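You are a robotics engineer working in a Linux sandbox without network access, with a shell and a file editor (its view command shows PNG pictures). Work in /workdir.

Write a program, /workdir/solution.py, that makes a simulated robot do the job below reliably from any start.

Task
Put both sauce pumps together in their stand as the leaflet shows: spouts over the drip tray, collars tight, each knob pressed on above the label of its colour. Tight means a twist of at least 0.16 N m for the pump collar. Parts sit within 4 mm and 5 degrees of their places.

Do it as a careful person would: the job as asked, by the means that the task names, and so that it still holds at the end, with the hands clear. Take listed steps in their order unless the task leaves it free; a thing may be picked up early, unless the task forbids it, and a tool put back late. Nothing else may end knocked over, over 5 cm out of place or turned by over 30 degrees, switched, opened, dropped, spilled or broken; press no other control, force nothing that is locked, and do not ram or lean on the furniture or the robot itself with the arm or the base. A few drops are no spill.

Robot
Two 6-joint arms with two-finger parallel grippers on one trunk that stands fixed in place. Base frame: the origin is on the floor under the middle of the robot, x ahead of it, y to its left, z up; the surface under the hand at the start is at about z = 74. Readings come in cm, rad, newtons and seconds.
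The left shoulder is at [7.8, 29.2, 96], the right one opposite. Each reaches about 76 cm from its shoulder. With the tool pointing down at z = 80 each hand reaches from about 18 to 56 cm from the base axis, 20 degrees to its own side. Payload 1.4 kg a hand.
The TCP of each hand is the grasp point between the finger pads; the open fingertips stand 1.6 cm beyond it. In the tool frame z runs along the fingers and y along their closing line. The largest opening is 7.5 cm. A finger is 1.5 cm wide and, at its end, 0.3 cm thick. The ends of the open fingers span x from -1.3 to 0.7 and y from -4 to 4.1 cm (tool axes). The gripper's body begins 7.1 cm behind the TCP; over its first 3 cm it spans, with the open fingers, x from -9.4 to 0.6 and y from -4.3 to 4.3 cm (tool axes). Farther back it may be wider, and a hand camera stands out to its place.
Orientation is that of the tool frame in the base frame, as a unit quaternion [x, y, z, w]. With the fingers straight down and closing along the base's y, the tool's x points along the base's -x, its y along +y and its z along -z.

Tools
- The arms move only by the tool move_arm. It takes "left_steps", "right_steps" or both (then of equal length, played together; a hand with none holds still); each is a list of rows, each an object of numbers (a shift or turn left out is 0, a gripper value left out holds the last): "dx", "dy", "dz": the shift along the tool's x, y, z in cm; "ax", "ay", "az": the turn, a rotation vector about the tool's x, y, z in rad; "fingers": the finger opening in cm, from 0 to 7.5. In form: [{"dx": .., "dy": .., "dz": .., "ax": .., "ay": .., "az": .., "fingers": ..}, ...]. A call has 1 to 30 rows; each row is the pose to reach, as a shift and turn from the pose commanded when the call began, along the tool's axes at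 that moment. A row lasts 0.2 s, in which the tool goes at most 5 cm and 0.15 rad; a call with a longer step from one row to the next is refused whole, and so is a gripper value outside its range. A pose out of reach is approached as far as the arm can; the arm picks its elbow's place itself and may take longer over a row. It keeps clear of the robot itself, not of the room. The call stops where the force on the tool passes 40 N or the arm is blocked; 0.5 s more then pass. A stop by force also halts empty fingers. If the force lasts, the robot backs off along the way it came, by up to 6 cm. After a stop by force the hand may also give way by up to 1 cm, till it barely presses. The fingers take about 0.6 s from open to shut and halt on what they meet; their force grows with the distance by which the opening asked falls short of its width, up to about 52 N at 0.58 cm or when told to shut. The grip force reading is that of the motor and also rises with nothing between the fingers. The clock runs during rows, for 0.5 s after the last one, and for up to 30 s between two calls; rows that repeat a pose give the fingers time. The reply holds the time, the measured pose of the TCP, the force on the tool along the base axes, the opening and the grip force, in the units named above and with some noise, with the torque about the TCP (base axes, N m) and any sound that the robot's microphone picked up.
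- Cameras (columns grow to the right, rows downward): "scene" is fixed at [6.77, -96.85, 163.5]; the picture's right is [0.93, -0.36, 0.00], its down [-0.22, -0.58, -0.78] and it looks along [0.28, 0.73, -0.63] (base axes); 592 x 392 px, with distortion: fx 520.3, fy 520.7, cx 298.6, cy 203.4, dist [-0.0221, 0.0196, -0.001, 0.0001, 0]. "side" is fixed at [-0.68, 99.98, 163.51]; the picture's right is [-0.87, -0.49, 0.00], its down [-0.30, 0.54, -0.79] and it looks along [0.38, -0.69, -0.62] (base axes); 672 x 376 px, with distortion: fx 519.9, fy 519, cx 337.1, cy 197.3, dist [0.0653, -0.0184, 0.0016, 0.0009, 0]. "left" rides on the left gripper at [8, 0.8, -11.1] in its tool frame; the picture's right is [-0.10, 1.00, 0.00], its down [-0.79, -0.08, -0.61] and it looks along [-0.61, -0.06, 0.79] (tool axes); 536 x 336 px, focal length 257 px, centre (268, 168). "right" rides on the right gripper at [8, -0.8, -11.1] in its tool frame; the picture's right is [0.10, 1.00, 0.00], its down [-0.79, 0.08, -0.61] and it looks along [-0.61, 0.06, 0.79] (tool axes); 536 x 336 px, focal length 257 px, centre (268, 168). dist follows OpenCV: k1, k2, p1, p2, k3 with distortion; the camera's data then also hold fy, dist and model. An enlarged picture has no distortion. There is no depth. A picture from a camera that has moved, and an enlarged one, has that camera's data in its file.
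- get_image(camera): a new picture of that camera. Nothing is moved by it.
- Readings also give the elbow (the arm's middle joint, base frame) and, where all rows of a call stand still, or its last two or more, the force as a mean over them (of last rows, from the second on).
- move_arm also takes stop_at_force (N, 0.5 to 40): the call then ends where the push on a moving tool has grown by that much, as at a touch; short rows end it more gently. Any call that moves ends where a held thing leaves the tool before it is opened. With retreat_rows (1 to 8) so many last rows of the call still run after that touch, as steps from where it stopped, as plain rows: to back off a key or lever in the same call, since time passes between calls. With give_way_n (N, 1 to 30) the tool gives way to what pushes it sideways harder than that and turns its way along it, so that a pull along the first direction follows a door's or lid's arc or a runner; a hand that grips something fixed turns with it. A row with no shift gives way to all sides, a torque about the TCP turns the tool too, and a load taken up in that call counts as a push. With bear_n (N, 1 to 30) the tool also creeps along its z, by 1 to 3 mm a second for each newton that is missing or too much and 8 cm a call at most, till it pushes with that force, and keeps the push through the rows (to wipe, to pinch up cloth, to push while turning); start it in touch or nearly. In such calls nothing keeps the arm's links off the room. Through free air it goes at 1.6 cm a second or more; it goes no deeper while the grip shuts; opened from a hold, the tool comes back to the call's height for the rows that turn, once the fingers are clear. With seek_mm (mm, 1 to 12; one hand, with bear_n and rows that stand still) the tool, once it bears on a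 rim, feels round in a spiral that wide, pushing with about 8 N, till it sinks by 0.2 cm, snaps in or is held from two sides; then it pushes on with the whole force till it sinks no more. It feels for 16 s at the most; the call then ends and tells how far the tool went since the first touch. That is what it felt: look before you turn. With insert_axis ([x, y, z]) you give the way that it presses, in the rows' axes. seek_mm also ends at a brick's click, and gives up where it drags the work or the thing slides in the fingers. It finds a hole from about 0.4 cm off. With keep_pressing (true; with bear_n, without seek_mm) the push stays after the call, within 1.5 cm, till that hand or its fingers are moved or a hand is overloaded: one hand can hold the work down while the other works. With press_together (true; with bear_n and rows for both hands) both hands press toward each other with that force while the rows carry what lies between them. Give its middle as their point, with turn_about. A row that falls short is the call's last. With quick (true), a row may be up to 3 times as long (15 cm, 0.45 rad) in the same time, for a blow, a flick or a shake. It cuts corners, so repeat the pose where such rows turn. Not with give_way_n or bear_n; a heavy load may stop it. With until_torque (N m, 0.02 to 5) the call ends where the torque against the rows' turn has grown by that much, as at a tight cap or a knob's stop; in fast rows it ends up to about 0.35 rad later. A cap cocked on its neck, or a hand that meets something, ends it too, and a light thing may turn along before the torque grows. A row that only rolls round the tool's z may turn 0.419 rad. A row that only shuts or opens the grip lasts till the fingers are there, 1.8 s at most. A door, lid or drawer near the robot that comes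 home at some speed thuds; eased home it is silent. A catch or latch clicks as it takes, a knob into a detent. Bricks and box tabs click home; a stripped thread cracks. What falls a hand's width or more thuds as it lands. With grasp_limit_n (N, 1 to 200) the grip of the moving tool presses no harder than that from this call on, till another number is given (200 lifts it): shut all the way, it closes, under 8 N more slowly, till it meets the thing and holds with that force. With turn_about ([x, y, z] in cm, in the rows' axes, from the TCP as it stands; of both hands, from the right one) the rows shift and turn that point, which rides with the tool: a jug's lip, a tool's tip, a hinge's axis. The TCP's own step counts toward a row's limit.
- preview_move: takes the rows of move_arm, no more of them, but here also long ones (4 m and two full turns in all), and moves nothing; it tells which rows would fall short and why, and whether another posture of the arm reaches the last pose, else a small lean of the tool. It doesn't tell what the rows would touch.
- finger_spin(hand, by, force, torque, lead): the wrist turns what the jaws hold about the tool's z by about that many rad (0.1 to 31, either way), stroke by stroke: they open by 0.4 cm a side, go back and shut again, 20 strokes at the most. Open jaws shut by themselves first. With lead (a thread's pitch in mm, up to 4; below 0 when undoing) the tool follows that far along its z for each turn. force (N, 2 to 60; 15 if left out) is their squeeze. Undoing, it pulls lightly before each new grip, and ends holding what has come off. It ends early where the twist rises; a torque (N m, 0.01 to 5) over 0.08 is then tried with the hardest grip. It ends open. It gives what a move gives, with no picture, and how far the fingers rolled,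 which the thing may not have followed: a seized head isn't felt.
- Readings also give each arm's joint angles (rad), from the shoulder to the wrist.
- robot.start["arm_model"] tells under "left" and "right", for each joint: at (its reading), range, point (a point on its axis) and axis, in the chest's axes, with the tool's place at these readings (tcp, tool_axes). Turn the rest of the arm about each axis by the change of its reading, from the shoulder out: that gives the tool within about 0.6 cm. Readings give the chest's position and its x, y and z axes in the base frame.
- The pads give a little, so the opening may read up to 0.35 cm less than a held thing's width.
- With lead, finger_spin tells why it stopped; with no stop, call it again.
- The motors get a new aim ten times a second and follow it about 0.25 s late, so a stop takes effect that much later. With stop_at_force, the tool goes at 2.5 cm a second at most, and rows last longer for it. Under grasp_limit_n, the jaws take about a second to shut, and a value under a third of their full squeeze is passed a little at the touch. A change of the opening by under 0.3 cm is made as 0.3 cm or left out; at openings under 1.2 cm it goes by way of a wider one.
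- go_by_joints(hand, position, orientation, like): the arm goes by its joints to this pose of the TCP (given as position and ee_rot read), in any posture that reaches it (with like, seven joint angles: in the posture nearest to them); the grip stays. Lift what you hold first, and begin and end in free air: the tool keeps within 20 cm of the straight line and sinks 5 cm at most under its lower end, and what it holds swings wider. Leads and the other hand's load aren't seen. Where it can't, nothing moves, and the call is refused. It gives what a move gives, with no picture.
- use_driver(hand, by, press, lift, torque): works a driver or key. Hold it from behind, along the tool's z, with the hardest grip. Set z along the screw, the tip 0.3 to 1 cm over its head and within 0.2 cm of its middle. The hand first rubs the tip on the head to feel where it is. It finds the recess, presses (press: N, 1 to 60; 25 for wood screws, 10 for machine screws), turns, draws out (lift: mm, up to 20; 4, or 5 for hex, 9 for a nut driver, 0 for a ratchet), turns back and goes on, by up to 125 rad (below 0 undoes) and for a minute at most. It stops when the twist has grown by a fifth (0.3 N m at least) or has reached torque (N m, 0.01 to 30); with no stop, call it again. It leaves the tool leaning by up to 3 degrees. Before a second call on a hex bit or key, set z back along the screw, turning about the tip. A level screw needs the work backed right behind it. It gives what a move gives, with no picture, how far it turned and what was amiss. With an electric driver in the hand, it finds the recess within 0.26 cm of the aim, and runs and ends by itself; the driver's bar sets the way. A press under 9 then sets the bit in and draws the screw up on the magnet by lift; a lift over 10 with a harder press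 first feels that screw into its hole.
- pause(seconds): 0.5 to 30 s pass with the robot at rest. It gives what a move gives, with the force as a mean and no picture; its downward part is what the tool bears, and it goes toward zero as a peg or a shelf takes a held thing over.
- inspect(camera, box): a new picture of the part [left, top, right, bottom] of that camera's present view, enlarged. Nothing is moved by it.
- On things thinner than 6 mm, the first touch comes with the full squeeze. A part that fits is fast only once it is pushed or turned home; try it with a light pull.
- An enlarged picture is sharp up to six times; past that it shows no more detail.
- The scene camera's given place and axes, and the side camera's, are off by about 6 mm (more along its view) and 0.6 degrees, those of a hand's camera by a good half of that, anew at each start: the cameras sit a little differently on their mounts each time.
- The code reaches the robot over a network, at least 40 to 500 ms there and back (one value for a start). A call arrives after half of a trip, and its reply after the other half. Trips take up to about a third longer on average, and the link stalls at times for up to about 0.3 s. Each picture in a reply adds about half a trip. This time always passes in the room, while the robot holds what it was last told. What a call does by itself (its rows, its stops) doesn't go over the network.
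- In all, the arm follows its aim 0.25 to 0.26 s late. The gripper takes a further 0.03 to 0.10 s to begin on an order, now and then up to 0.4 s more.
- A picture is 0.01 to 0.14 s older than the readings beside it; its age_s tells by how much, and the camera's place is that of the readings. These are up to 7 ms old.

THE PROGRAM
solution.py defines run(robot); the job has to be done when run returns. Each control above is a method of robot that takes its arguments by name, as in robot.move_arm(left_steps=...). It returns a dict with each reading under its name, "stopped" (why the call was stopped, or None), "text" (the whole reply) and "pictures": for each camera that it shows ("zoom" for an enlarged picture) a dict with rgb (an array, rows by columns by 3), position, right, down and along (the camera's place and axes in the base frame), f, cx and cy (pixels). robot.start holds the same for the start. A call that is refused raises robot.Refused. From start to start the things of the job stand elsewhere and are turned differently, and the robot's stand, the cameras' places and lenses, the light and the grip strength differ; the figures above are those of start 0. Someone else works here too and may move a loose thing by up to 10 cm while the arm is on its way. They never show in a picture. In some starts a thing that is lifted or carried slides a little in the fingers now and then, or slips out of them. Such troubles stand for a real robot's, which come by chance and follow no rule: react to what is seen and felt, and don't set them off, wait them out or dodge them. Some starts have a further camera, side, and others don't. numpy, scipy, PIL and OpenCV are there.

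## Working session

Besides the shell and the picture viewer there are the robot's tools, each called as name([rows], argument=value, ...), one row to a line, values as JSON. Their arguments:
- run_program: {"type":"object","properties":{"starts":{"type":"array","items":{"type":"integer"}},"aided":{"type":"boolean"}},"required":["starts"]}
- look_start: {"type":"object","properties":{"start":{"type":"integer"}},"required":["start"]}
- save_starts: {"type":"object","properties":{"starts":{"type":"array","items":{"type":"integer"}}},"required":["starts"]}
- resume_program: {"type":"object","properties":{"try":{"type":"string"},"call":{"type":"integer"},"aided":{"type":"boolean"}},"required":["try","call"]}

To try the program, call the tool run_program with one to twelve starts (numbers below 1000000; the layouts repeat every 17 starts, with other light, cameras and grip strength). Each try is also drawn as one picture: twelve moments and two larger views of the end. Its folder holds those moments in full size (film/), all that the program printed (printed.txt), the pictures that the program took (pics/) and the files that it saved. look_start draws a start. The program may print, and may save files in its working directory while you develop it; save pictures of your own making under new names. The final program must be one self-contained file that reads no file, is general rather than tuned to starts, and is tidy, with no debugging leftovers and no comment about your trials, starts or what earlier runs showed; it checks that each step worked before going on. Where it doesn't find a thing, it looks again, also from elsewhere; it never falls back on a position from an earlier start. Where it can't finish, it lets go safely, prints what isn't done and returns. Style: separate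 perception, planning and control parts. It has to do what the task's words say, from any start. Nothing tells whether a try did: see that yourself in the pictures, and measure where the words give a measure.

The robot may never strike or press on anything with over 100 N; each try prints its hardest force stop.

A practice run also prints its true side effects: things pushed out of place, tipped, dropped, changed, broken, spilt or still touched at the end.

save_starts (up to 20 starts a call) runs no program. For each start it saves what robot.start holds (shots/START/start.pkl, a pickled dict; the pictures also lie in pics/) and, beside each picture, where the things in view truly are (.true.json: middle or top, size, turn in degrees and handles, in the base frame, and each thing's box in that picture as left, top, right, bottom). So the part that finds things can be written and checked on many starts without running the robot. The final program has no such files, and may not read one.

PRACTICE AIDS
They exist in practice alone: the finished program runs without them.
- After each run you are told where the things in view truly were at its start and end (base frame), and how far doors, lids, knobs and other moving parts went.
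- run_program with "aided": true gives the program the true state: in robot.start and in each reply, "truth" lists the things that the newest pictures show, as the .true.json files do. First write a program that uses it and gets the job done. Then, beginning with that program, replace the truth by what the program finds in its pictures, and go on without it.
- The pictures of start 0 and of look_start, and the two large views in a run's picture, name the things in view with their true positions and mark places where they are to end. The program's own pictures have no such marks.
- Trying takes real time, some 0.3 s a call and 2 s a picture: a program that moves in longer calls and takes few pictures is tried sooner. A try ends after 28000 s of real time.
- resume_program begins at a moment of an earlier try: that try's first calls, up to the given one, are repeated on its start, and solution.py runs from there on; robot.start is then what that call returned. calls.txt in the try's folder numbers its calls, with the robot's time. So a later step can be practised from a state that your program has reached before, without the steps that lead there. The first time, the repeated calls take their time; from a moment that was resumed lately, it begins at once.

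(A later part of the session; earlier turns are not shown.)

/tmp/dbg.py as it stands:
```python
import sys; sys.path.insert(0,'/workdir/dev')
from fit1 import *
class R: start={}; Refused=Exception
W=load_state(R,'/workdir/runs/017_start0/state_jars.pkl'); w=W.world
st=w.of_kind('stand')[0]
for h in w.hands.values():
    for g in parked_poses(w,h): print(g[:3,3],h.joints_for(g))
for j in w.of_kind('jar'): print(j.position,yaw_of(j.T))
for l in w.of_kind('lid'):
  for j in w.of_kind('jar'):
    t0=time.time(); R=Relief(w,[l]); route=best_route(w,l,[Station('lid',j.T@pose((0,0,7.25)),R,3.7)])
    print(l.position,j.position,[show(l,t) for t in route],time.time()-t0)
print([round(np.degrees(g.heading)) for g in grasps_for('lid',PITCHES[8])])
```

```bash
cd /workdir; cat src/j_skills.py
```

```text
from i_control import *  # build:drop
TR = []  # build:drop

# ---------------------------------------------------------------- skills: looking round


class Lost(Trouble):
    """A thing is not where it was thought to be."""

    def __init__(self, thing):
        super().__init__(f"the {thing.kind} is not where it was")
        self.thing = thing


def around(frame, radius, low, high):
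    return apply(frame, [(x, y, z) for x in (-radius, radius) for y in (-radius, radius) for z in (low, high)])


class Worker:
    """Both arms and all cameras."""

    VIEWS = ((30, 34, 101, 0, 10), (44, 20, 100, -25, 14), (54, 36, 98, 5, 25))
    MORE_VIEWS = ((36, 12, 100, -55, 10), (52, 22, 97, -50, 35), (32, 40, 98, -45, 30), (44, 40, 99, 20, 14), (24, 24, 98, -10, 8))

    def __init__(self, world):
        self.world, self.finder = world, Finder(world)
        self.arms = {hand: Arm(world, hand) for hand in world.hands.values()}
        self.fixed_cameras = [camera for camera in world.cameras.values() if camera.carrier is None]

    def log(self, *what):  # build:drop
        pass  # build:drop

    def park(self, hand):
        """Draw the hand back, with its camera on the stand."""
        position = hand.kinematics.base * [1, 1, 0] + [19.8, 3 * hand.side, 96]
        toward = next((stand.position for stand in self.world.of_kind("stand")), (55, 0, 0)) - position
        goal = pose(position, tool_rotation(math.atan2(toward[1], toward[0]), 0.87))
        if gap(goal, hand.T)[0] > 4:
            self.arms[hand].travel(goal, fingers=OPEN)

    def park_all(self, but=None):
        for hand in sorted(self.arms, key=lambda hand: hand.T[1, 3] * hand.side):
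            if hand is not but:
                self.park(hand)

    def survey_from_afar(self):
        for camera in self.fixed_cameras:
            for middle in (-26, 26):
                self.finder.survey(camera, np.array(lattice((26, 55, 84), middle + np.array([-28, 0, 28]), TABLE + 3)))

    def visit(self, hand, views, until):
        for x, y, z, heading, pitch in views:
            if until():
                break
            try:
                self.arms[hand].travel(pose((x, y * hand.side, z), tool_rotation(math.radians(heading * hand.side), math.radians(pitch))))
            except Trouble:
                continue
            self.finder.survey(self.world.cameras[hand.name])
        self.park(hand)

    def explore(self):
        """The first look round: it finds the things and the obstacles, and how the arms and cameras truly stand."""
        for hand in self.arms:
            self.world.find_fingers(hand)
        self.park_all()
        self.survey_from_afar()
        for hand in self.arms:
            self.visit(hand, self.VIEWS, until=lambda: False)
            self.finder.survey(self.world.cameras[hand.name])
        self.world.ground.explain(self.world.things)
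        self.search(lambda: not self.finder.missing() and self.finder.labels_read())

    def search(self, found):
        """Look from ever more places until found() holds."""
        if found():
            return
        self.park_all()
        self.survey_from_afar()
        for views in (self.VIEWS, self.MORE_VIEWS):
            for hand in self.arms:
                self.visit(hand, views, until=found)
        self.world.ground.explain(self.world.things)

    def watch(self, points, things, first=None):
        """Fit the belief to close pictures from all cameras. Returns how well each thing showed at best."""
        best = {}
        for camera in sorted(self.world.cameras.values(), key=lambda camera: camera.carrier is not first):
            for thing, support in self.world.look(camera, points, things).items():
                best[thing] = max(best.get(thing, 0), support)
        return best

    def locate(self, hand, thing, frame, sigmas, things):
        """Find a thing, which may have moved by about sigmas in frame, in the hand's own camera."""
        world, camera = self.world, self.world.cameras[hand.name]
        box = camera.frame(thing.points())
        if box is None:
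            return
        picture = world.picture(camera, box)
        for scale in (1, 6):
            saved = world.belief.save()
            thing.jolt(frame, scale * np.array(sigmas))
            if world.fit(camera, picture, things).get(thing, 1) > 0.45:
                return
            world.belief.restore(saved)
        raise Lost(thing)

    def shake(self, things):
        """A touch may have moved these parts within their play."""
        for thing in things:
            thing.jolt(thing.T, PLAY.get(thing.kind, np.zeros(6)))


PLAY = {"jar": [0.1, 0.1, 0.01, 0.003, 0.003, 0.012], "lid": [0.06, 0.06, 0.03, 0.004, 0.004, 0.01],
        "barrel": [0.02, 0.02, 0.03, 0.005, 0.005, 0], "plunger": [0.02, 0.02, 0.03, 0.008, 0.008, 0],
        "collar": [0.03, 0.03, 0.1, 0.01, 0.01, 0], "knob": [0.05, 0.05, 0.05, 0.01, 0.01, 0]}


# ---------------------------------------------------------------- skills: carrying and fitting


def heading_of(tool):
    return math.atan2(-tool[0, 1], tool[1, 1])


class Carry:
    """One hand takes a thing, brings it to a socket, fits it there and lets go."""

    SLIP = [0.2, 0.01, 0.2, 0.005, 0.04, 0.005]
    SEATED = {"collar": 0.45, "knob": 0.35, "lid": 0.22}

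    def __init__(self, worker, thing, transfer):
        self.worker, self.world, self.thing = worker, worker.world, thing
        self.hand, self.arm, self.grasp = transfer.hand, worker.arms[transfer.hand], transfer.pick
        self.aim(transfer.socket, transfer.place.heading)

    def aim(self, socket, heading):
        self.socket, self.heading = socket, yaw_of(socket.seat()) + heading

    def run(self):
        """Returns whether the thing ended in its seat."""
        self.worker.park_all(but=self.hand)
        self.take()
        self.bring()
        self.insert()
        if self.thing.kind == "knob" and self.socket.support is not None:
            self.press()
        return self.let_go()

    def rise(self, tool):
        """How far the hand has to go up from this pose for its fingers to be clear of the thing."""
        return max(0.0, self.thing.points()[:, 2].max() - apply(tool, (0, 0, 1.6))[2]) + 2.2

    def take(self):
        thing, hand, arm, hold = self.thing, self.hand, self.arm, self.grasp.hold
        tool = lambda: thing.T @ self.grasp.tool
        planned, rise = thing.T, self.rise(tool()) * UP
        arm.travel(shifted(tool(), rise), fingers=hold.opening)
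        nudge = [0.1, 0.1, 0, 0, 0, 0.015 * bool(thing.shape.period)]
        self.worker.locate(hand, thing, flat_pose(*thing.position), nudge, self.world.things)
        if gap(planned, thing.T)[0] > 1.2:
            raise Trouble(f"the {thing.kind} has moved")
        arm.settle(shifted(tool(), rise), within=0.15, rounds=3)
        arm.glide(tool())
        self.worker.locate(hand, thing, flat_pose(*thing.position), 0.3 * np.array(nudge), [thing])
        arm.settle(tool(), within=0.1, rounds=4)
        arm.set_fingers(0)
        self.worker.log("closed", hand.opening, TR)  # build:drop
        if not self.holds():
            raise Trouble(f"the fingers missed the {thing.kind}")
        self.attach()
        arm.glide(shifted(hand.T, 4 * UP), 1.0, tremor=0)
        self.check_grip()

    def holds(self):
        return -0.4 < self.hand.opening - self.grasp.hold.width < 0.25 and self.hand.opening > 0.1

    def attach(self):
        """The pads have centred and squared the thing."""
        thing, hand, hold = self.thing, self.hand, self.grasp.hold
        thing.hand_to(hand, np.zeros(6))
        pads, into = hand.T @ pose(PAD), thing.value
        thing.jolt(pads, [0.06, 0.3, 0.06, 0.05, 0.012, 0.05])
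        rows = thing.motion_in(hand, pads)
        matrix, residual = [rows[1]], [-apply(into, self.grasp.contact[:3, 3])[1]]
        for axis in (2, 0) if hold.headings else (2,):
            matrix.append(np.cross(into[:3, axis], [0, 1, 0]) @ rows[3:])
            residual.append(-into[1, axis])
        self.world.belief.measure(np.array(matrix), np.array(residual), [0.04, 0.012, 0.015][:len(matrix)])

    def check_grip(self):
        """See where the thing sits in the fingers now."""
        if not self.holds():
            raise Lost(self.thing)
        self.worker.locate(self.hand, self.thing, self.hand.T @ pose(PAD), self.SLIP, [self.thing])
        self.worker.log("in hand", (self.thing.value @ self.grasp.tool)[:3, 3], np.degrees(rotvec(self.thing.value @ self.grasp.tool)))  # build:drop

    def tool(self, height, offset=np.eye(4)):
        """The hand's pose that has the thing this high over its seat."""
        goal, out = self.socket.seat() @ offset @ pose(height * UP), inverse(self.thing.value)
        if self.thing.shape.period == 0:
            goal = goal @ flat_pose(0, 0, 0, self.heading - heading_of(goal @ out))
        return goal @ out

    def off_seat(self):
        return inverse(self.socket.seat()) @ self.thing.T

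    def height(self):
        return self.off_seat()[2, 3]

    def scene(self):
        """The points worth a close look: the thing and the socket's mouth."""
        socket, shape = self.socket, self.thing.shape
        mouth = socket.tip + socket.depth
        return np.vstack([self.thing.points(), around(socket.seat(), 0.6 * shape.radius if shape.period else 3, mouth - 3, mouth)])

    def line_up(self, height, offset=np.eye(4)):
        """Look from all sides, then steer the thing's tip to this height over the seat."""
        self.check_grip()
        if self.socket.support is not None:
            self.worker.watch(self.scene(), [self.thing] + self.socket.supports(), self.hand)
            self.arm.settle(self.tool(height, offset), apply(self.thing.value, self.socket.tip * UP), 0.07)
            self.worker.log("lined up", TR, self.off_seat()[:3, 3], 10 * self.thing.doubt(self.socket.support, self.thing.T)[:3])  # build:drop

    def bring(self):
        socket, arm = self.socket, self.arm
        mouth = socket.tip + socket.depth
        arm.travel(self.tool(mouth + 2.5), self.thing)
        self.check_grip()
        self.world.look(self.world.cameras[self.hand.name], self.scene(), [self.thing] + socket.supports())
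        arm.glide(self.tool(mouth + 0.8))
        arm.learn(self.tool(mouth + 0.8))
        self.line_up(mouth + 0.5)
        if socket.tip:
            arm.settle(self.tool(socket.depth + 0.5), apply(self.thing.value, socket.tip * UP), 0.07)

    def sink(self, offset):
        """Let the thing down step by step; returns whether it got to its seat."""
        arm, depth = self.arm, self.socket.depth
        while self.height() > 0.15:
            before = self.height()
            step = 0.8 if before > depth - 0.4 else min(2.0, before + 0.2)
            arm.glide(self.tool(before - step, offset), 0.4)
            self.worker.log("down", self.off_seat()[:3, 3], step)  # build:drop
            if before - self.height() < 0.6 * step and self.height() > 0.15:
                before = self.height()
                arm.bear(self.tool(before - 0.15, offset), 3, self.thing.position)
                self.worker.log("bear", self.off_seat()[:3, 3])  # build:drop
                if before - self.height() < 0.25:
                    return self.height() < self.SEATED.get(self.thing.kind, 0.3)
        arm.bear(self.tool(self.height() - 0.1, offset), 3, self.thing.position)
        return True

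    def insert(self):
        offset = np.eye(4)
        for miss in range(7):
            seated = self.sink(offset)
            self.worker.shake(self.socket.supports())
            if seated or self.socket.support is None:
                return
            height = self.height() + 0.6
            self.arm.glide(self.tool(height))
            size, angle = 0.06 * min(miss, 3), 2.4 * miss
            offset = flat_pose(size * math.cos(angle), size * math.sin(angle), 0, 0.07 * size * (-1) ** miss)
            self.line_up(height, offset)
        raise Trouble(f"the {self.thing.kind} does not go in")

    def press(self):
        """Push straight down, ever harder, until the thing snaps home."""
        for newtons in (17, 22, 28):
            if self.arm.push(self.thing.position, newtons):
                return
            self.line_up(self.height())
        raise Trouble(f"the {self.thing.kind} does not snap on")

    def let_go(self):
        thing, arm, socket = self.thing, self.arm, self.socket
        arm.glide(self.hand.T)
        thing.hand_to(socket.support, np.zeros(6))
        arm.set_fingers(self.grasp.hold.opening)
        arm.glide(shifted(self.hand.T, self.rise(self.hand.T) * UP), 0.8)
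        thing.jolt(thing.T, [0.12, 0.12, 0.25, 0.03, 0.03, 0.015 * bool(thing.shape.period)])
        if socket.support is None:
            self.rest()
        seen = self.worker.watch(self.scene(), [thing] + socket.supports(), self.hand)
        off = self.off_seat()
        self.worker.log("released", off[:3, 3], np.degrees(rotvec(off)), round(seen.get(thing, 0), 2))  # build:drop
        if seen.get(thing, 0) < 0.4:
            raise Lost(thing)
        if abs(off[2, 3]) > self.SEATED.get(thing.kind, 0.3) or tilt_of(off) > (0.045 if thing.shape.period else 0.1):
            return False
        self.rest()
        return np.hypot(*off[:2, 3]) < 0.6

    def put_aside(self):
        """Set the held thing down wherever this grip allows."""
        relief, best = Relief(self.world), (math.inf, None, None)
        for spot in table_spots(self.thing, relief):
            for heading in np.radians([0] if self.thing.shape.period else range(-60, 61, 20)):
                self.aim(spot.socket, heading)
                cost = grasp_cost(self.hand, relief, self.tool(0), self.grasp.hold, 6)
                best = min(best, (cost, spot.socket, heading), key=lambda option: option[0])
        if best[1] is None:
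            raise Trouble(f"there is no place to set the {self.thing.kind} down")
        self.aim(*best[1:])
        self.bring()
        self.insert()
        self.let_go()

    def rest(self):
        """The thing stands level in its seat."""
        off, frame = self.off_seat(), pose(self.thing.position, self.socket.seat()[:3, :3])
        rows = self.thing.motion_in(self.socket.support, frame)[2:5]
        sigmas = [0.02, 0.003, 0.003] if self.socket.support is None else [0.3 * self.SEATED.get(self.thing.kind, 0.2), 0.015, 0.015]
        self.world.belief.measure(rows, np.array([-off[2, 3], off[1, 2], -off[0, 2]]), sigmas)


# ---------------------------------------------------------------- skills: screwing


class Screwing:
    """Turns a collar down, stroke by stroke, with a grip so light that the fingers slip once it is tight."""

    LEAD, DOWN, TIGHT, GRIP = 0.31, 1.9, 0.21, 10.0

    def __init__(self, worker, collar, lid, axis):
        self.worker, self.world, self.collar, self.lid, self.axis = worker, worker.world, collar, lid, axis
        self.hold = HOLDS["collar"][0]
        sweep = best_sweep(self.world, collar)
        if sweep is None:
            raise Trouble("no hand can turn the collar")
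        self.hand, self.pitch, self.first, self.last = sweep
        self.arm = worker.arms[self.hand]
        self.stack = [collar, lid, lid.carrier, lid.carrier.carrier]
        self.worker.log("sweep", self.hand.name, np.degrees(sweep[1:]))  # build:drop

    def tool(self, heading, position=None):
        return flat_pose(*(self.collar.position if position is None else position)) @ Grasp(self.hold, heading, self.pitch).tool

    def on_axis(self, turned=0.0):
        """Where the collar belongs in the stand, at the height it has after turning by so much."""
        return np.append(self.axis()[:2], self.collar.position[2] + self.LEAD * turned / (2 * math.pi))

    def height(self):
        return apply(inverse(self.lid.T), self.collar.position)[2]

    def look(self, everyone=True):
        self.worker.shake(self.stack)
        points = around(self.collar.T, 6, -2, 4)
        if everyone:
            self.worker.watch(points, self.stack, self.hand)
        else:
            self.world.look(self.world.cameras[self.hand.name], points, self.stack)

    def approach(self, heading):
        self.worker.park_all(but=self.hand)
        self.arm.travel(shifted(self.tool(heading), 5 * UP), fingers=self.hold.opening)
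        self.look()
        self.arm.settle(shifted(self.tool(heading), 5 * UP), within=0.2, rounds=2)
        self.arm.glide(self.tool(heading))

    def leave(self):
        self.arm.glide(shifted(self.hand.T, 7 * UP), 0.8)
        self.look()

    def grip(self, heading, newtons):
        now = heading_of(self.hand.T)
        self.arm.follow([self.tool(h) for h in np.linspace(now, heading, 2 + int(abs(heading - now) / 0.1))[1:]])
        self.arm.settle(self.tool(heading), within=0.15, rounds=3)
        self.arm.set_fingers(0, newtons)
        if abs(self.hand.opening - self.hold.width) > 0.4:
            raise Trouble("the fingers missed the collar")

    def release(self):
        self.arm.glide(self.hand.T)
        self.arm.set_fingers(self.hold.opening)

    def stroke(self, start, end, grip, push):
        """Returns the twist (N m) with which the collar resisted at the end."""
        self.grip(start, grip)
        headings = np.linspace(start, end, 2 + int(abs(end - start) / 0.08))
        drift = (self.collar.position - self.on_axis()) * np.linspace(1, -3, len(headings)).clip(0)[:, None]
        self.arm.sweep([self.tool(h, self.on_axis(h - start) + d) for h, d in zip(headings, drift)], push, self.collar.position)
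        twist = self.arm.wrench(self.collar.position)[5] * np.sign(end - start)
        self.release()
        if twist < self.TIGHT:
            self.collar.nudge(np.array([0, 0, self.LEAD * (end - start) / (2 * math.pi), 0, 0, 0]))
        self.look(everyone=False)
        self.worker.log("stroke", TR, "twist %.2f height %.2f" % (twist, self.height()), self.collar.position - self.on_axis())  # build:drop
        return twist

    def tighten(self):
        self.collar.hand_to(self.lid, np.zeros(6))
        self.approach(self.first)
        sweep, grip, turned, slips = self.first - self.last, self.GRIP, 0.0, 0
        while slips < 2:
            if turned > 60:
                raise Trouble("the collar does not get tight")
            twist = self.stroke(self.first, self.last, grip, 4 if self.height() > 2.1 else 2)
            turned += sweep
            slips = slips + 1 if twist > self.TIGHT else 0
            if slips == 2 or turned % 6 < sweep:
                self.look()
            if slips == 2 and self.height() > self.DOWN:
                slips = 0
                for _ in range(1 + int(5 / sweep)):
                    self.stroke(self.last, self.first, 2 * grip, 1)
                    turned += sweep
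            elif slips == 0 and turned > 17 and self.height() < self.DOWN:
                grip = min(1.15 * grip, 2 * self.GRIP)
        self.straighten()

    def astray(self):
        """How far the pump is from the middle of its bay, and by how much it is turned."""
        return np.linalg.norm(self.collar.position - self.on_axis()), wrap(yaw_of(self.lid.T) - yaw_of(self.stack[-1].T))

    def straighten(self):
        """Bring the jar back to the middle of its play, by the collar."""
        middle = (self.first + self.last) / 2
        for _ in range(4):
            self.look()
            shift, turn = self.astray()
            self.worker.log("astray", round(shift, 2), round(math.degrees(turn), 1))  # build:drop
            if shift < 0.13 and abs(turn) < 0.025:
                break
            self.grip(middle, self.GRIP)
            moved = flat_pose(*self.on_axis(), -turn) @ inverse(flat_pose(*self.collar.position))
            self.arm.bear(moved @ self.hand.T, 1, self.collar.position)
            self.release()
        self.leave()
```

```bash
cd /workdir; cat src/k_job.py dev/dbg.py solution.py
```

```text
from j_skills import *  # build:drop

# ---------------------------------------------------------------- the job


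class Job:
    """The leaflet's steps, each tried until it is seen to have worked."""

    KINDS = ("jar", "lid", "barrel", "plunger", "collar", "knob")
    TRIES = 8

    def __init__(self, robot):
        self.world = World(robot)
        self.worker = Worker(self.world)
        self.finder = self.worker.finder
        self.fitted, self.carry = {}, None
        self.open_steps = ["the drip tray"] + [f"the {kind}s" for kind in self.KINDS]

    @property
    def stand(self):
        return self.world.of_kind("stand")[0]

    def loose(self, *kinds):
        return [thing for thing in self.world.of_kind(*kinds or SUPPORTS) if thing not in self.fitted.values()]

    def do(self):
        self.worker.explore()
        if "stand" in self.finder.missing() or not self.finder.labels_read():
            raise Trouble("the stand and its labels were not found")
        self.checkpoint("explored")  # build:drop
        self.steps()

    def checkpoint(self, name):  # build:drop
        pass  # build:drop

    def steps(self):
        for kind in ("tray",) + self.KINDS:
            near = 1 if sum(thing.position[1] - self.stand.position[1] for thing in self.loose(kind)) > 0 else -1
            for side in (0,) if kind == "tray" else (-near, near):
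                if (kind, side) not in self.fitted:
                    self.persist(self.fit, kind, side)
                    if kind == "collar":
                        self.checkpoint(f"placed{side}")  # build:drop
                        self.persist(self.tighten, side)
                    self.checkpoint(f"{kind}{side}")  # build:drop
            self.open_steps = [step for step in self.open_steps if kind not in step]
        for side in HANDS.values():
            self.persist(self.check, side)
        self.worker.park_all()

    def persist(self, step, *arguments):
        """Repeat a step until it reports success, putting things right in between."""
        reason = "a step did not work"
        for _ in range(self.TRIES):
            try:
                if step(*arguments):
                    return
            except Trouble as trouble:
                reason = str(trouble)
                self.worker.log("TROUBLE", reason)  # build:drop
                self.recover(trouble)
        raise Trouble(reason)

    def recover(self, trouble):
        """Get the hands empty and clear."""
        carry, self.carry = self.carry, None
        if carry is not None and in_hand(carry.thing) and not isinstance(trouble, Lost):
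            try:
                carry.put_aside()
            except Trouble as further:
                trouble = further
        if isinstance(trouble, Lost):
            self.world.remove(trouble.thing)
        for thing in self.world.things:
            if isinstance(thing.carrier, Hand):
                thing.hand_to(None, [0.3, 0.3, 0.3, 0.05, 0.05, 0.05])
        for arm in self.worker.arms.values():
            arm.withdraw()

    def choose(self, kind, side, seat):
        """The loose thing for this side: a knob by its colour, else one that is there already, or lies that way."""
        complete = lambda: kind not in self.finder.missing()
        self.worker.search(complete)
        things = self.loose(kind)
        if kind == "knob":
            match = lambda thing, side: thing.colour @ unit(self.finder.labels[side])
            things = [thing for thing in things if match(thing, side) > match(thing, -side)]
        if not things:
            raise Trouble(f"a {kind} was not found")
        return max(things, key=lambda thing: side * thing.position[1] + 200 * (gap(thing.T, seat)[0] < 3))

    def move(self, thing, transfer):
        self.worker.log("MOVE", thing, transfer)  # build:drop
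        self.carry = Carry(self.worker, thing, transfer)
        return self.carry.run()

    def set_aside(self, thing):
        transfer = way_aside(self.world, thing)
        if transfer is None:
            raise Trouble(f"the {thing.kind} is in the way and can't be moved")
        self.move(thing, transfer)

    def fit(self, kind, side):
        """Do what is next needed to get a thing of this kind into its place; returns whether it is there."""
        sockets = sockets_for(kind, side, self.fitted.get((SUPPORTS[kind], side), self.stand))
        thing = self.choose(kind, side, sockets[0].seat())
        others = [other for other in self.loose() if other is not thing]
        for other in others:
            if stands_under(other, sockets[0]):
                self.set_aside(other)
                return False
        route = best_route(self.world, thing, sockets)
        if not route:
            self.make_way(thing, sockets, others)
        elif self.move(thing, route[0]) and len(route) == 1:
            self.fitted[kind, side] = thing
        return (kind, side) in self.fitted

    def make_way(self, thing, sockets, others):
        """No hand can do it as things stand: move a neighbour that hinders."""
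        nearness = lambda other: min(gap(other.T, T)[0] for T in (thing.T, sockets[0].seat()))
        for other in sorted(others, key=nearness)[:4]:
            if nearness(other) < 22 and best_route(self.world, thing, sockets, without=[other]):
                return self.set_aside(other)
        raise Trouble(f"the {thing.kind} can't be reached")

    def screwing(self, side):
        axis = lambda: apply(self.stand.T, (NECK_X, side * BAY_Y, 0))
        return Screwing(self.worker, self.fitted["collar", side], self.fitted["lid", side], axis)

    def tighten(self, side):
        self.screwing(side).tighten()
        return True

    def check(self, side):
        """Look at a finished pump, and straighten it if the last push has shifted it."""
        self.worker.park_all()
        parts = [self.fitted[kind, side] for kind in self.KINDS]
        self.worker.shake(parts)
        self.worker.watch(around(self.stand.T, 9, 3, 17), parts + [self.stand])
        screwing = self.screwing(side)
        shift, turn = screwing.astray()
        self.worker.log("CHECK", side, round(shift, 2), round(math.degrees(turn), 1), [(inverse(self.stand.T) @ p.T)[:3, 3] for p in parts])  # build:drop
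        if shift > 0.25 or abs(turn) > 0.05:
            screwing.approach((screwing.first + screwing.last) / 2)
            screwing.straighten()
        return True

    def give_up(self, trouble):
        try:
            self.recover(trouble)
            self.worker.park_all()
        except Trouble as further:
            print(f"The hands could not be drawn back: {further}.")
        print(f"Stopped: {trouble}. Not done: {', '.join(self.open_steps) or 'the last check'}.")


def run(robot):
    job = Job(robot)
    try:
        job.do()
    except Trouble as trouble:
        job.give_up(trouble)
    else:
        print("Both pumps are put together.")
"""dev hooks for the whole job"""
import os; os.environ.setdefault('OPENBLAS_NUM_THREADS','1')
import sys,time,pickle,signal,traceback; sys.path[:0]=['/workdir/src','/workdir/dev']
import j_skills,k_job
from k_job import *
from models import from_truth
from ex import watchdog
cv2.setNumThreads(1); np.set_printoptions(precision=2,suppress=True,linewidth=250)
N=[0]; R=[None]; T0=time.time(); TR=j_skills.TR
OUT=open('log.txt','a',buffering=1) if 'runs' in os.getcwd() else sys.stdout
def P(*a): print(f'[{R[0].n if R[0] else 0}]',*a,file=OUT)
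def note(self,camera,a,good):
    N[0]+=1; im=a.picture.rgb[...,::-1].copy()
    for t,o in a.outlines.items():
        for p in o.pixels: cv2.circle(im,tuple(np.rint(p*16).astype(int)),11,(0,255,0) if good else (0,0,255),-1,cv2.LINE_AA,4)
    cv2.imwrite(f'v{R[0].n:04d}_{N[0]%10}{camera.name}.jpg',im)
    P(f'     v {camera.name} x{a.picture.f/camera.f:.1f} s{a.score:.2f} u{a.surprise:.1f}','' if good else 'REJ',' '.join(f"{getattr(t,'kind','fing')[:4]}{s*100:.0f}" for t,s in a.support.items()))
World.note=note
def _log(s,*a):
    if a[0]=='MOVE':
        _,t,tr=a; S=tr.socket.seat()
        a=('MOVE',t.kind,t.position.round(),round(np.degrees(yaw_of(t.T))),'tilt',round(np.degrees(tilt_of(t.T))),'cost %.1f'%tr.cost,tr.hand.name,'p',round(np.degrees(tr.pick.pitch)),'h',round(np.degrees(wrap(yaw_of(t.T)+tr.pick.heading))),round(np.degrees(wrap(yaw_of(S)+tr.place.heading))),'to',S[:3,3].round(),round(np.degrees(yaw_of(S))),'t%.0f'%(time.time()-T0))
    P(*a) if str(a[0]).isupper() else P('  ',*a)
    if a[0]=='TROUBLE': print(R[0].n,*a)
Worker.log=_log
def _trace(s,k,sh,tu,miss):
    if k==0: TR.clear()
    TR.append(round(10*float(miss),1))
Arm.trace=_trace
Finder.verdict=lambda s,kind,thing,score,rough,fine:P('   FOUND' if fine>.6 else '   no   ',kind,thing.position.round(1),'tilt %.0f %.2f %.2f %.2f'%(np.degrees(tilt_of(thing.T)),score,rough,fine))
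class Counted:
    def __init__(s,robot,n=0): s._r=robot; s.n=n; s.start=robot.start; s.Refused=robot.Refused; s.truth=robot.start.get('truth'); R[0]=s
    def __getattr__(s,name):
        f=getattr(s._r,name)
        def g(**k):
            r=f(**k); s.n+=1; s.truth=r.get('truth') or s.truth
            if r.get('heard'): P('HEARD',r['heard'])
            if r.get('stopped'): P('STOP',r['stopped'][:150])
            return r
        return g
def draw_ground(w,name='ground.png'):
    Rf=Relief(w); h=np.clip((Rf.layers[0]-74)*9,0,255).astype(np.uint8); im=cv2.applyColorMap(h,cv2.COLORMAP_JET); im[(h==0)&~Rf.table]=0
    cv2.imwrite(name,im[::-1,::-1])
def checkpoint(job,name):
    w=job.world; r=w.robot; w.robot=None; c=job.carry; job.carry=None
    if name=='explored': draw_ground(w)
    for a in job.worker.arms.values(): a.reply={k:v for k,v in a.reply.items() if k not in('pictures','truth')}
    for t in w.things: t.shape=None
    pickle.dump((job,r.n),open(f'state_{r.n:04d}_{name}.pkl','wb')); w.robot=r; job.carry=c
    for t in w.things: t.shape=SHAPES[t.kind]
    P('SAVED',name)
    if name in STOP: raise SystemExit
STOP=set()
Job.checkpoint=checkpoint
def load(robot,path):
    job,n=pickle.load(open(path,'rb')); job.world.robot=Counted(robot,n) if robot else None
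    for t in job.world.things: t.shape=SHAPES[t.kind]
    return job
def main(robot,state=None,limit=2400,no_side=False,then=None):
    watchdog(limit)
    if state: job=load(robot,state)
    else:
        if no_side: robot.start['pictures'].pop('side',None)
        job=Job(Counted(robot))
    try:
        (then(job) if then else job.steps() if state else job.do()); print('DONE',R[0].n,round(time.time()-T0),round(time.process_time()))
    except Trouble as e:
        P(traceback.format_exc()); job.give_up(e)
    except SystemExit as e: print('EXIT',e,R[0].n)
import sys; sys.path.insert(0,'/workdir/dev')
from dbg import *
def run(robot):
    main(robot,no_side=int(os.getcwd().split('start')[-1])%2==1)
```

```bash
cd /workdir/runs; for s in 34 35 37; do echo == $s; grep -E "astray|CHECK|sweep|HEARD|STOP|TROUBLE" 027_start$s/log.txt | cut -c1-220; done; grep -E "stroke" 027_start35/log.txt | cut -c1-120
```

```text
== 34
[443] TROUBLE the plunger does not go in
[572] TROUBLE the plunger does not go in
[819] TROUBLE the plunger does not go in
[972]    sweep left [ 38.    30.   -61.67]
[1058]    astray 0.13 -5.2
[1069]    astray 0.12 -4.8
[1079]    astray 0.1 -4.6
[1089]    astray 0.12 -3.4
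[1137]    sweep right [ 38.  70. -20.]
[1276] STOP stopped in row 25 (right hand): the held thing left the tool; the commanded pose is now the measured one
[1304]    astray 0.14 -5.1
[1314]    astray 0.11 -4.0
[1324]    astray 0.14 -3.5
[1334]    astray 0.13 -2.4
[1383] HEARD snap
[1433] HEARD snap
[1445]    sweep left [ 34.  20. -60.]
[1445] CHECK 1 0.22 -3.2 [array([-0.06,  5.32,  0.38]), array([-0.16,  5.3 ,  7.75]), array([1.04, 5.11, 1.62]), array([1.11, 5.17, 2.4 ]), array([0.99, 5.24, 9.43]), array([ 0.91,  5.14, 14.45])]
[1456]    astray 0.23 -3.5
[1466]    astray 0.14 -3.5
[1475]    astray 0.15 -3.0
[1486]    astray 0.15 -2.6
[1501]    sweep right [ 38.  50. -20.]
[1501] CHECK -1 0.12 -0.3 [array([ 0.35, -4.93,  0.47]), array([-0.13, -5.24,  7.81]), array([ 1.07, -5.28,  1.7 ]), array([ 1.06, -5.27,  2.29]), array([ 1.08, -5.27,  9.45]), array([ 1.06, -5.23, 14.45])]
== 35
[441]    sweep left [ 34.    40.   -51.67]
[527]    astray 0.12 -5.1
[536]    astray 0.12 -4.8
[545]    astray 0.21 -5.5
[554]    astray 0.15 -5.7
[601]    sweep left [ 38.  10. -60.]
[709]    astray 0.04 -4.5
[719]    astray 0.1 -0.6
[762] HEARD snap
[802] HEARD snap
[812]    sweep left [ 26.  30. -60.]
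[812] CHECK 1 0.15 -4.0 [array([-0.07,  5.34,  0.42]), array([-0.06,  5.52,  7.64]), array([1.25, 5.42, 1.51]), array([1.27, 5.39, 2.08]), array([1.09, 5.42, 9.43]), array([ 1.02,  5.48, 14.45])]
[821]    astray 0.14 -2.7
[829]    astray 0.08 -2.3
[837]    astray 0.11 -2.0
[846]    astray 0.11 -0.4
[854]    sweep left [ 42.  20. -40.]
[854] CHECK -1 0.08 -0.4 [array([ 0.23, -5.46,  0.53]), array([-0.06, -5.37,  7.72]), array([ 1.37, -5.27,  1.65]), array([ 1.26, -5.38,  2.12]), array([ 1.13, -5.37,  9.43]), array([ 1.2 , -5.39, 14.44])]
== 37
[418]    sweep left [ 30.    40.   -51.67]
[505]    astray 0.12 -5.4
[516]    astray 0.16 -4.1
[525]    astray 0.2 -3.6
[535]    astray 0.14 -3.3
[576]    sweep right [ 26.  70. -20.]
[703] STOP stopped in row 29 (right hand): the held thing left the tool; the commanded pose is now the measured one
[722] STOP stopped in row 20 (right hand): the held thing left the tool; the commanded pose is now the measured one
[745]    astray 0.15 -4.9
[754]    astray 0.11 -5.0
[762]    astray 0.05 -5.2
[771]    astray 0.12 -4.6
[817] HEARD snap
[868] HEARD snap
[878]    sweep left [ 26.    40.   -51.67]
[878] CHECK 1 0.16 -2.6 [array([-0.21,  5.56,  0.43]), array([-0.13,  5.44,  7.67]), array([1.19, 5.22, 1.58]), array([1.13, 5.29, 2.2 ]), array([1.1 , 5.41, 9.44]), array([ 1.15,  5.51, 14.43])]
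[881]    sweep right [ 26.  50. -30.]
[881] CHECK -1 0.12 -4.9 [array([-0.22, -4.9 ,  0.45]), array([-0.06, -5.01,  7.79]), array([ 1.02, -5.18,  1.66]), array([ 1.03, -5.2 ,  2.28]), array([ 1.13, -5.21,  9.43]), array([ 1.11, -5.15, 14.44])]
[889]    astray 0.1 -5.3
[898]    astray 0.1 -5.8
[907]    astray 0.1 -5.4
[918]    astray 0.06 -5.6
[454]    stroke [0.6] twist 0.02 height 2.25 [-0.19  0.03  0.  ]
[461]    stroke [1.6, 1.2] twist 0.01 height 2.17 [-0.12  0.02  0.  ]
[468]    stroke [2.3, 1.4] twist 0.13 height 2.09 [-0.12  0.01  0.  ]
[475]    stroke [2.3, 0.8] twist 0.08 height 2.01 [-0.02 -0.07  0.  ]
[487]    stroke [2.3, 2.2, 1.9, 0.6] twist 0.06 height 1.94 [ 0.05 -0.09  0.  ]
[494]    stroke [3.0, 1.5] twist 0.02 height 1.87 [ 0.11 -0.11  0.  ]
[502]    stroke [2.7, 1.6, 0.8] twist 0.03 height 1.80 [ 0.06 -0.12  0.  ]
[511]    stroke [2.6, 2.0, 3.0, 1.7] twist 0.26 height 1.72 [-0.05 -0.13  0.  ]
[521]    stroke [2.5, 1.1] twist 0.37 height 1.71 [-0.06 -0.13  0.  ]
[614]    stroke [1.3] twist 0.11 height 2.26 [0.08 0.02 0.  ]
[622]    stroke [4.1, 1.8, 0.9] twist 0.16 height 2.20 [0.04 0.02 0.  ]
[631]    stroke [3.0, 1.6, 1.9, 1.4] twist 0.07 height 2.14 [-0.1   0.17  0.  ]
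[638]    stroke [3.2, 1.2] twist 0.05 height 2.08 [-0.04  0.08  0.  ]
[646]    stroke [2.8, 1.6, 0.7] twist 0.03 height 2.02 [-0.1   0.07  0.  ]
[656]    stroke [2.6, 1.4] twist 0.09 height 1.97 [-0.14  0.07  0.  ]
[663]    stroke [2.1, 1.2] twist 0.02 height 1.91 [-0.01  0.05  0.  ]
[670]    stroke [2.4, 0.7] twist -0.00 height 1.85 [-0.03 -0.01  0.  ]
[677]    stroke [3.0, 1.0] twist 0.10 height 1.79 [-0.11  0.02  0.  ]
[684]    stroke [2.6, 1.3] twist 0.03 height 1.73 [-0.04  0.01  0.  ]
[694]    stroke [2.6, 0.4] twist 0.41 height 1.71 [ 0.   -0.02  0.  ]
[703]    stroke [3.5, 1.7, 1.5, 0.7] twist 0.40 height 1.71 [0.04 0.01 0.  ]
```

```bash
cd /workdir/runs; grep -vE "^\[[0-9]+\] +(v |no |FOUND)" 027_start39/log.txt | cut -c1-200 | head -90; ls 027_start39 | grep -v "^v" | head -30
```

```text
[37] SAVED explored
[37] MOVE tray [ 40. -11.  74.] 15 tilt 0 cost 2.7 right p 34 h 15 0 to [47.  2. 74.] 0 t27
[44]    closed 0.29 [1.2, 0.8]
[46]    in hand [-0.14 -0.01 -0.01] [-0.09 -0.32  0.12]
[48]    in hand [-0.14 -0.   -0.  ] [-0.03 -0.66  0.1 ]
[51]    in hand [-0.15 -0.   -0.01] [-0.04 -0.17  0.13]
[60]    lined up [0.9, 2.3, 0.9, 2.8, 1.0, 1.5, 0.7] [ 0.05 -0.04  1.29] [0.6  0.61 0.85]
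[61]    down [-0.05 -0.05  0.61] 0.8
[62]    down [0.15 0.03 0.02] 0.8
[69]    released [-0.12  0.11 -0.  ] [ 0.04  0.21 -0.1 ] 0.87
[69] SAVED tray0
[69] MOVE jar [62. 17. 74.] 175 tilt 0 cost 2.4 left p 42 h -5 0 to [56.  7. 74.] -180 t50
[77]    closed 0.23 [1.0]
[79]    in hand [-0.02  0.02 -0.1 ] [-0.9   0.94  0.58]
[81]    in hand [-0.08  0.    0.02] [-1.2   1.25  0.68]
[84]    in hand [-0.83 -0.05 -0.63] [-1.74  3.89  2.2 ]
[93]    lined up [7.9, 1.6, 2.3, 2.7, 0.9, 0.8, 1.5] [ 0.11 -0.1   5.55] [0.65 0.42 0.77]
[94]    down [ 0.07 -0.02  4.7 ] 0.8
[95]    down [-0.01  0.04  2.59] 2.0
[96]    down [-0.19  0.12  1.35] 2.0
[97]    down [-0.23  0.16  1.26] 1.5508426970074083
[98]    bear [-0.18 -0.02  1.19]
[100]    in hand [-0.64 -0.07 -0.53] [-1.9   5.01  2.31]
[105]    lined up [5.4, 1.8, 0.7] [0.06 0.04 1.78] [0.56 0.41 0.71]
[106]    down [-0.16  0.    0.94] 1.9809366529964592
[107]    bear [-0.04  0.02  0.88]
[109]    in hand [-1.07 -0.03  2.25] [-1.11 11.12  1.34]
[118]    lined up [17.5, 18.2, 17.9, 17.7, 17.0, 17.0, 16.8] [-1.56  0.49  2.89] [0.82 0.8  1.07]
[119]    down [-1.62  0.57  2.71] 2.0
[120]    bear [-1.32  0.37  3.12]
[122]    in hand [-1.05 -0.05  2.45] [-0.83 10.55  2.12]
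[131]    lined up [13.8, 14.1, 13.7, 13.8, 13.5, 13.3, 13.0] [-1.14  0.33  4.76] [0.53 0.45 0.7 ]
[132]    down [-1.11  0.29  4.84] 0.8
[133]    bear [-0.58  0.29  4.73]
[135]    in hand [-0.26 -0.05  2.84] [-0.93 14.38  2.16]
[144]    lined up [3.9, 24.6, 23.6, 22.7, 21.5, 15.8, 14.6] [1.51 0.3  4.35] [0.69 0.68 0.99]
[145]    down [-0.56  0.42  3.8 ] 2.0
[146]    bear [0.07 0.14 3.54]
[147]    down [-1.04  0.42  3.53] 2.0
[148]    bear [-0.04  0.14  3.28]
[150] TROUBLE the jar is not where it was
[192] MOVE jar [ 54. -19.  74.] 176 tilt 0 cost 2.9 right p 50 h -4 0 to [56.  7. 74.] 180 t157
[199]    closed 0.23 [1.4, 0.7]
[201]    in hand [0.06 0.02 0.12] [ 1.14  0.72 -1.21]
[203]    in hand [0.08 0.02 0.08] [ 0.43  0.91 -1.44]
[207]    in hand [0.08 0.02 0.06] [-0.68  1.18 -1.15]
[222]    lined up [89.2, 92.1, 91.9, 91.0, 91.3, 91.7, 91.9] [-1.69  9.03  6.17] [0.64 0.65 1.01]
[224]    down [-1.86  9.    6.19] 0.8
[227]    bear [-1.94  8.82  5.91]
[229]    down [-2.34  8.81  6.06] 0.8
[232]    bear [-2.39  8.68  5.83]
[235]    in hand [-0.01  0.03 -0.07] [-0.83  1.74 -1.16]
[240] STOP stopped in row 14 (right hand): the arm was blocked; the commanded pose is now the measured one
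[241] STOP stopped in row 30 (right hand): the arm was blocked; the commanded pose is now the measured one
[243] STOP stopped in row 20 (right hand): the arm was blocked; the commanded pose is now the measured one
[244] STOP stopped in row 30 (right hand): the arm was blocked; the commanded pose is now the measured one
[246] STOP stopped in row 25 (right hand): the arm was blocked; the commanded pose is now the measured one
[247] STOP stopped in row 30 (right hand): the arm was blocked; the commanded pose is now the measured one
[247]    lined up [90.2, 106.0, 110.1, 108.2, 114.2, 113.2, 119.0] [-2.53 11.62  6.74] [0.66 0.64 0.98]
[248] STOP stopped in row 30 (right hand): the arm was blocked; the commanded pose is now the measured one
[248]    down [-2.58 12.11  6.68] 0.8
[250] STOP stopped in row 30 (right hand): the arm was blocked; the commanded pose is now the measured one
[250]    bear [-2.03 11.99  6.71]
[251] STOP stopped in row 30 (right hand): the arm was blocked; the commanded pose is now the measured one
[252]    in hand [-0.09  0.01  0.06] [-0.19  2.08 -1.82]
[256] STOP stopped in row 30 (right hand): the arm was blocked; the commanded pose is now the measured one
[258] STOP stopped in row 30 (right hand): the arm was blocked; the commanded pose is now the measured one
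[259] STOP stopped in row 30 (right hand): the arm was blocked; the commanded pose is now the measured one
[260] STOP stopped in row 30 (right hand): the arm was blocked; the commanded pose is now the measured one
[261] STOP stopped in row 30 (right hand): the arm was blocked; the commanded pose is now the measured one
[262] STOP stopped in row 30 (right hand): the arm was blocked; the commanded pose is now the measured one
[262]    lined up [124.7, 129.3, 113.2, 118.7, 122.9, 123.2, 125.3] [ 0.01 12.57  6.85] [0.64 0.6  0.94]
[264] STOP stopped in row 30 (right hand): the arm was blocked; the commanded pose is now the measured one
[264]    down [ 0.34 11.62  6.4 ] 0.8
[266] STOP stopped in row 30 (right hand): the arm was blocked; the commanded pose is now the measured one
[266]    bear [ 0.54 12.14  6.29]
[267] STOP stopped in row 30 (right hand): the arm was blocked; the commanded pose is now the measured one
[268]    in hand [0.05 0.01 0.15] [ 0.83  0.42 -1.82]
[273] STOP stopped in row 30 (right hand): the arm was blocked; the commanded pose is now the measured one
[274] STOP stopped in row 30 (right hand): the arm was blocked; the commanded pose is now the measured one
[276] STOP stopped in row 30 (right hand): the arm was blocked; the commanded pose is now the measured one
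[278] STOP stopped in row 30 (right hand): the arm was blocked; the commanded pose is now the measured one
[279] STOP stopped in row 30 (right hand): the arm was blocked; the commanded pose is now the measured one
[280] STOP stopped in row 30 (right hand): the arm was blocked; the commanded pose is now the measured one
[280]    lined up [126.2, 110.4, 119.8, 108.8, 109.8, 117.2, 120.5] [ 1.02 11.89  6.43] [0.6  0.6  0.95]
[281] STOP stopped in row 30 (right hand): the arm was blocked; the commanded pose is now the measured one
[281]    down [ 1.   11.89  6.41] 0.8
[283] STOP stopped in row 30 (right hand): the arm was blocked; the commanded pose is now the measured one
[283]    bear [ 1.25 11.87  6.77]
[285] STOP stopped in row 30 (right hand): the arm was blocked; the commanded pose is now the measured one
calls.txt
film
film.png
ground.png
log.txt
pics
printed.txt
solution.py
state_0037_explored.pkl
state_0069_tray0.pkl
```

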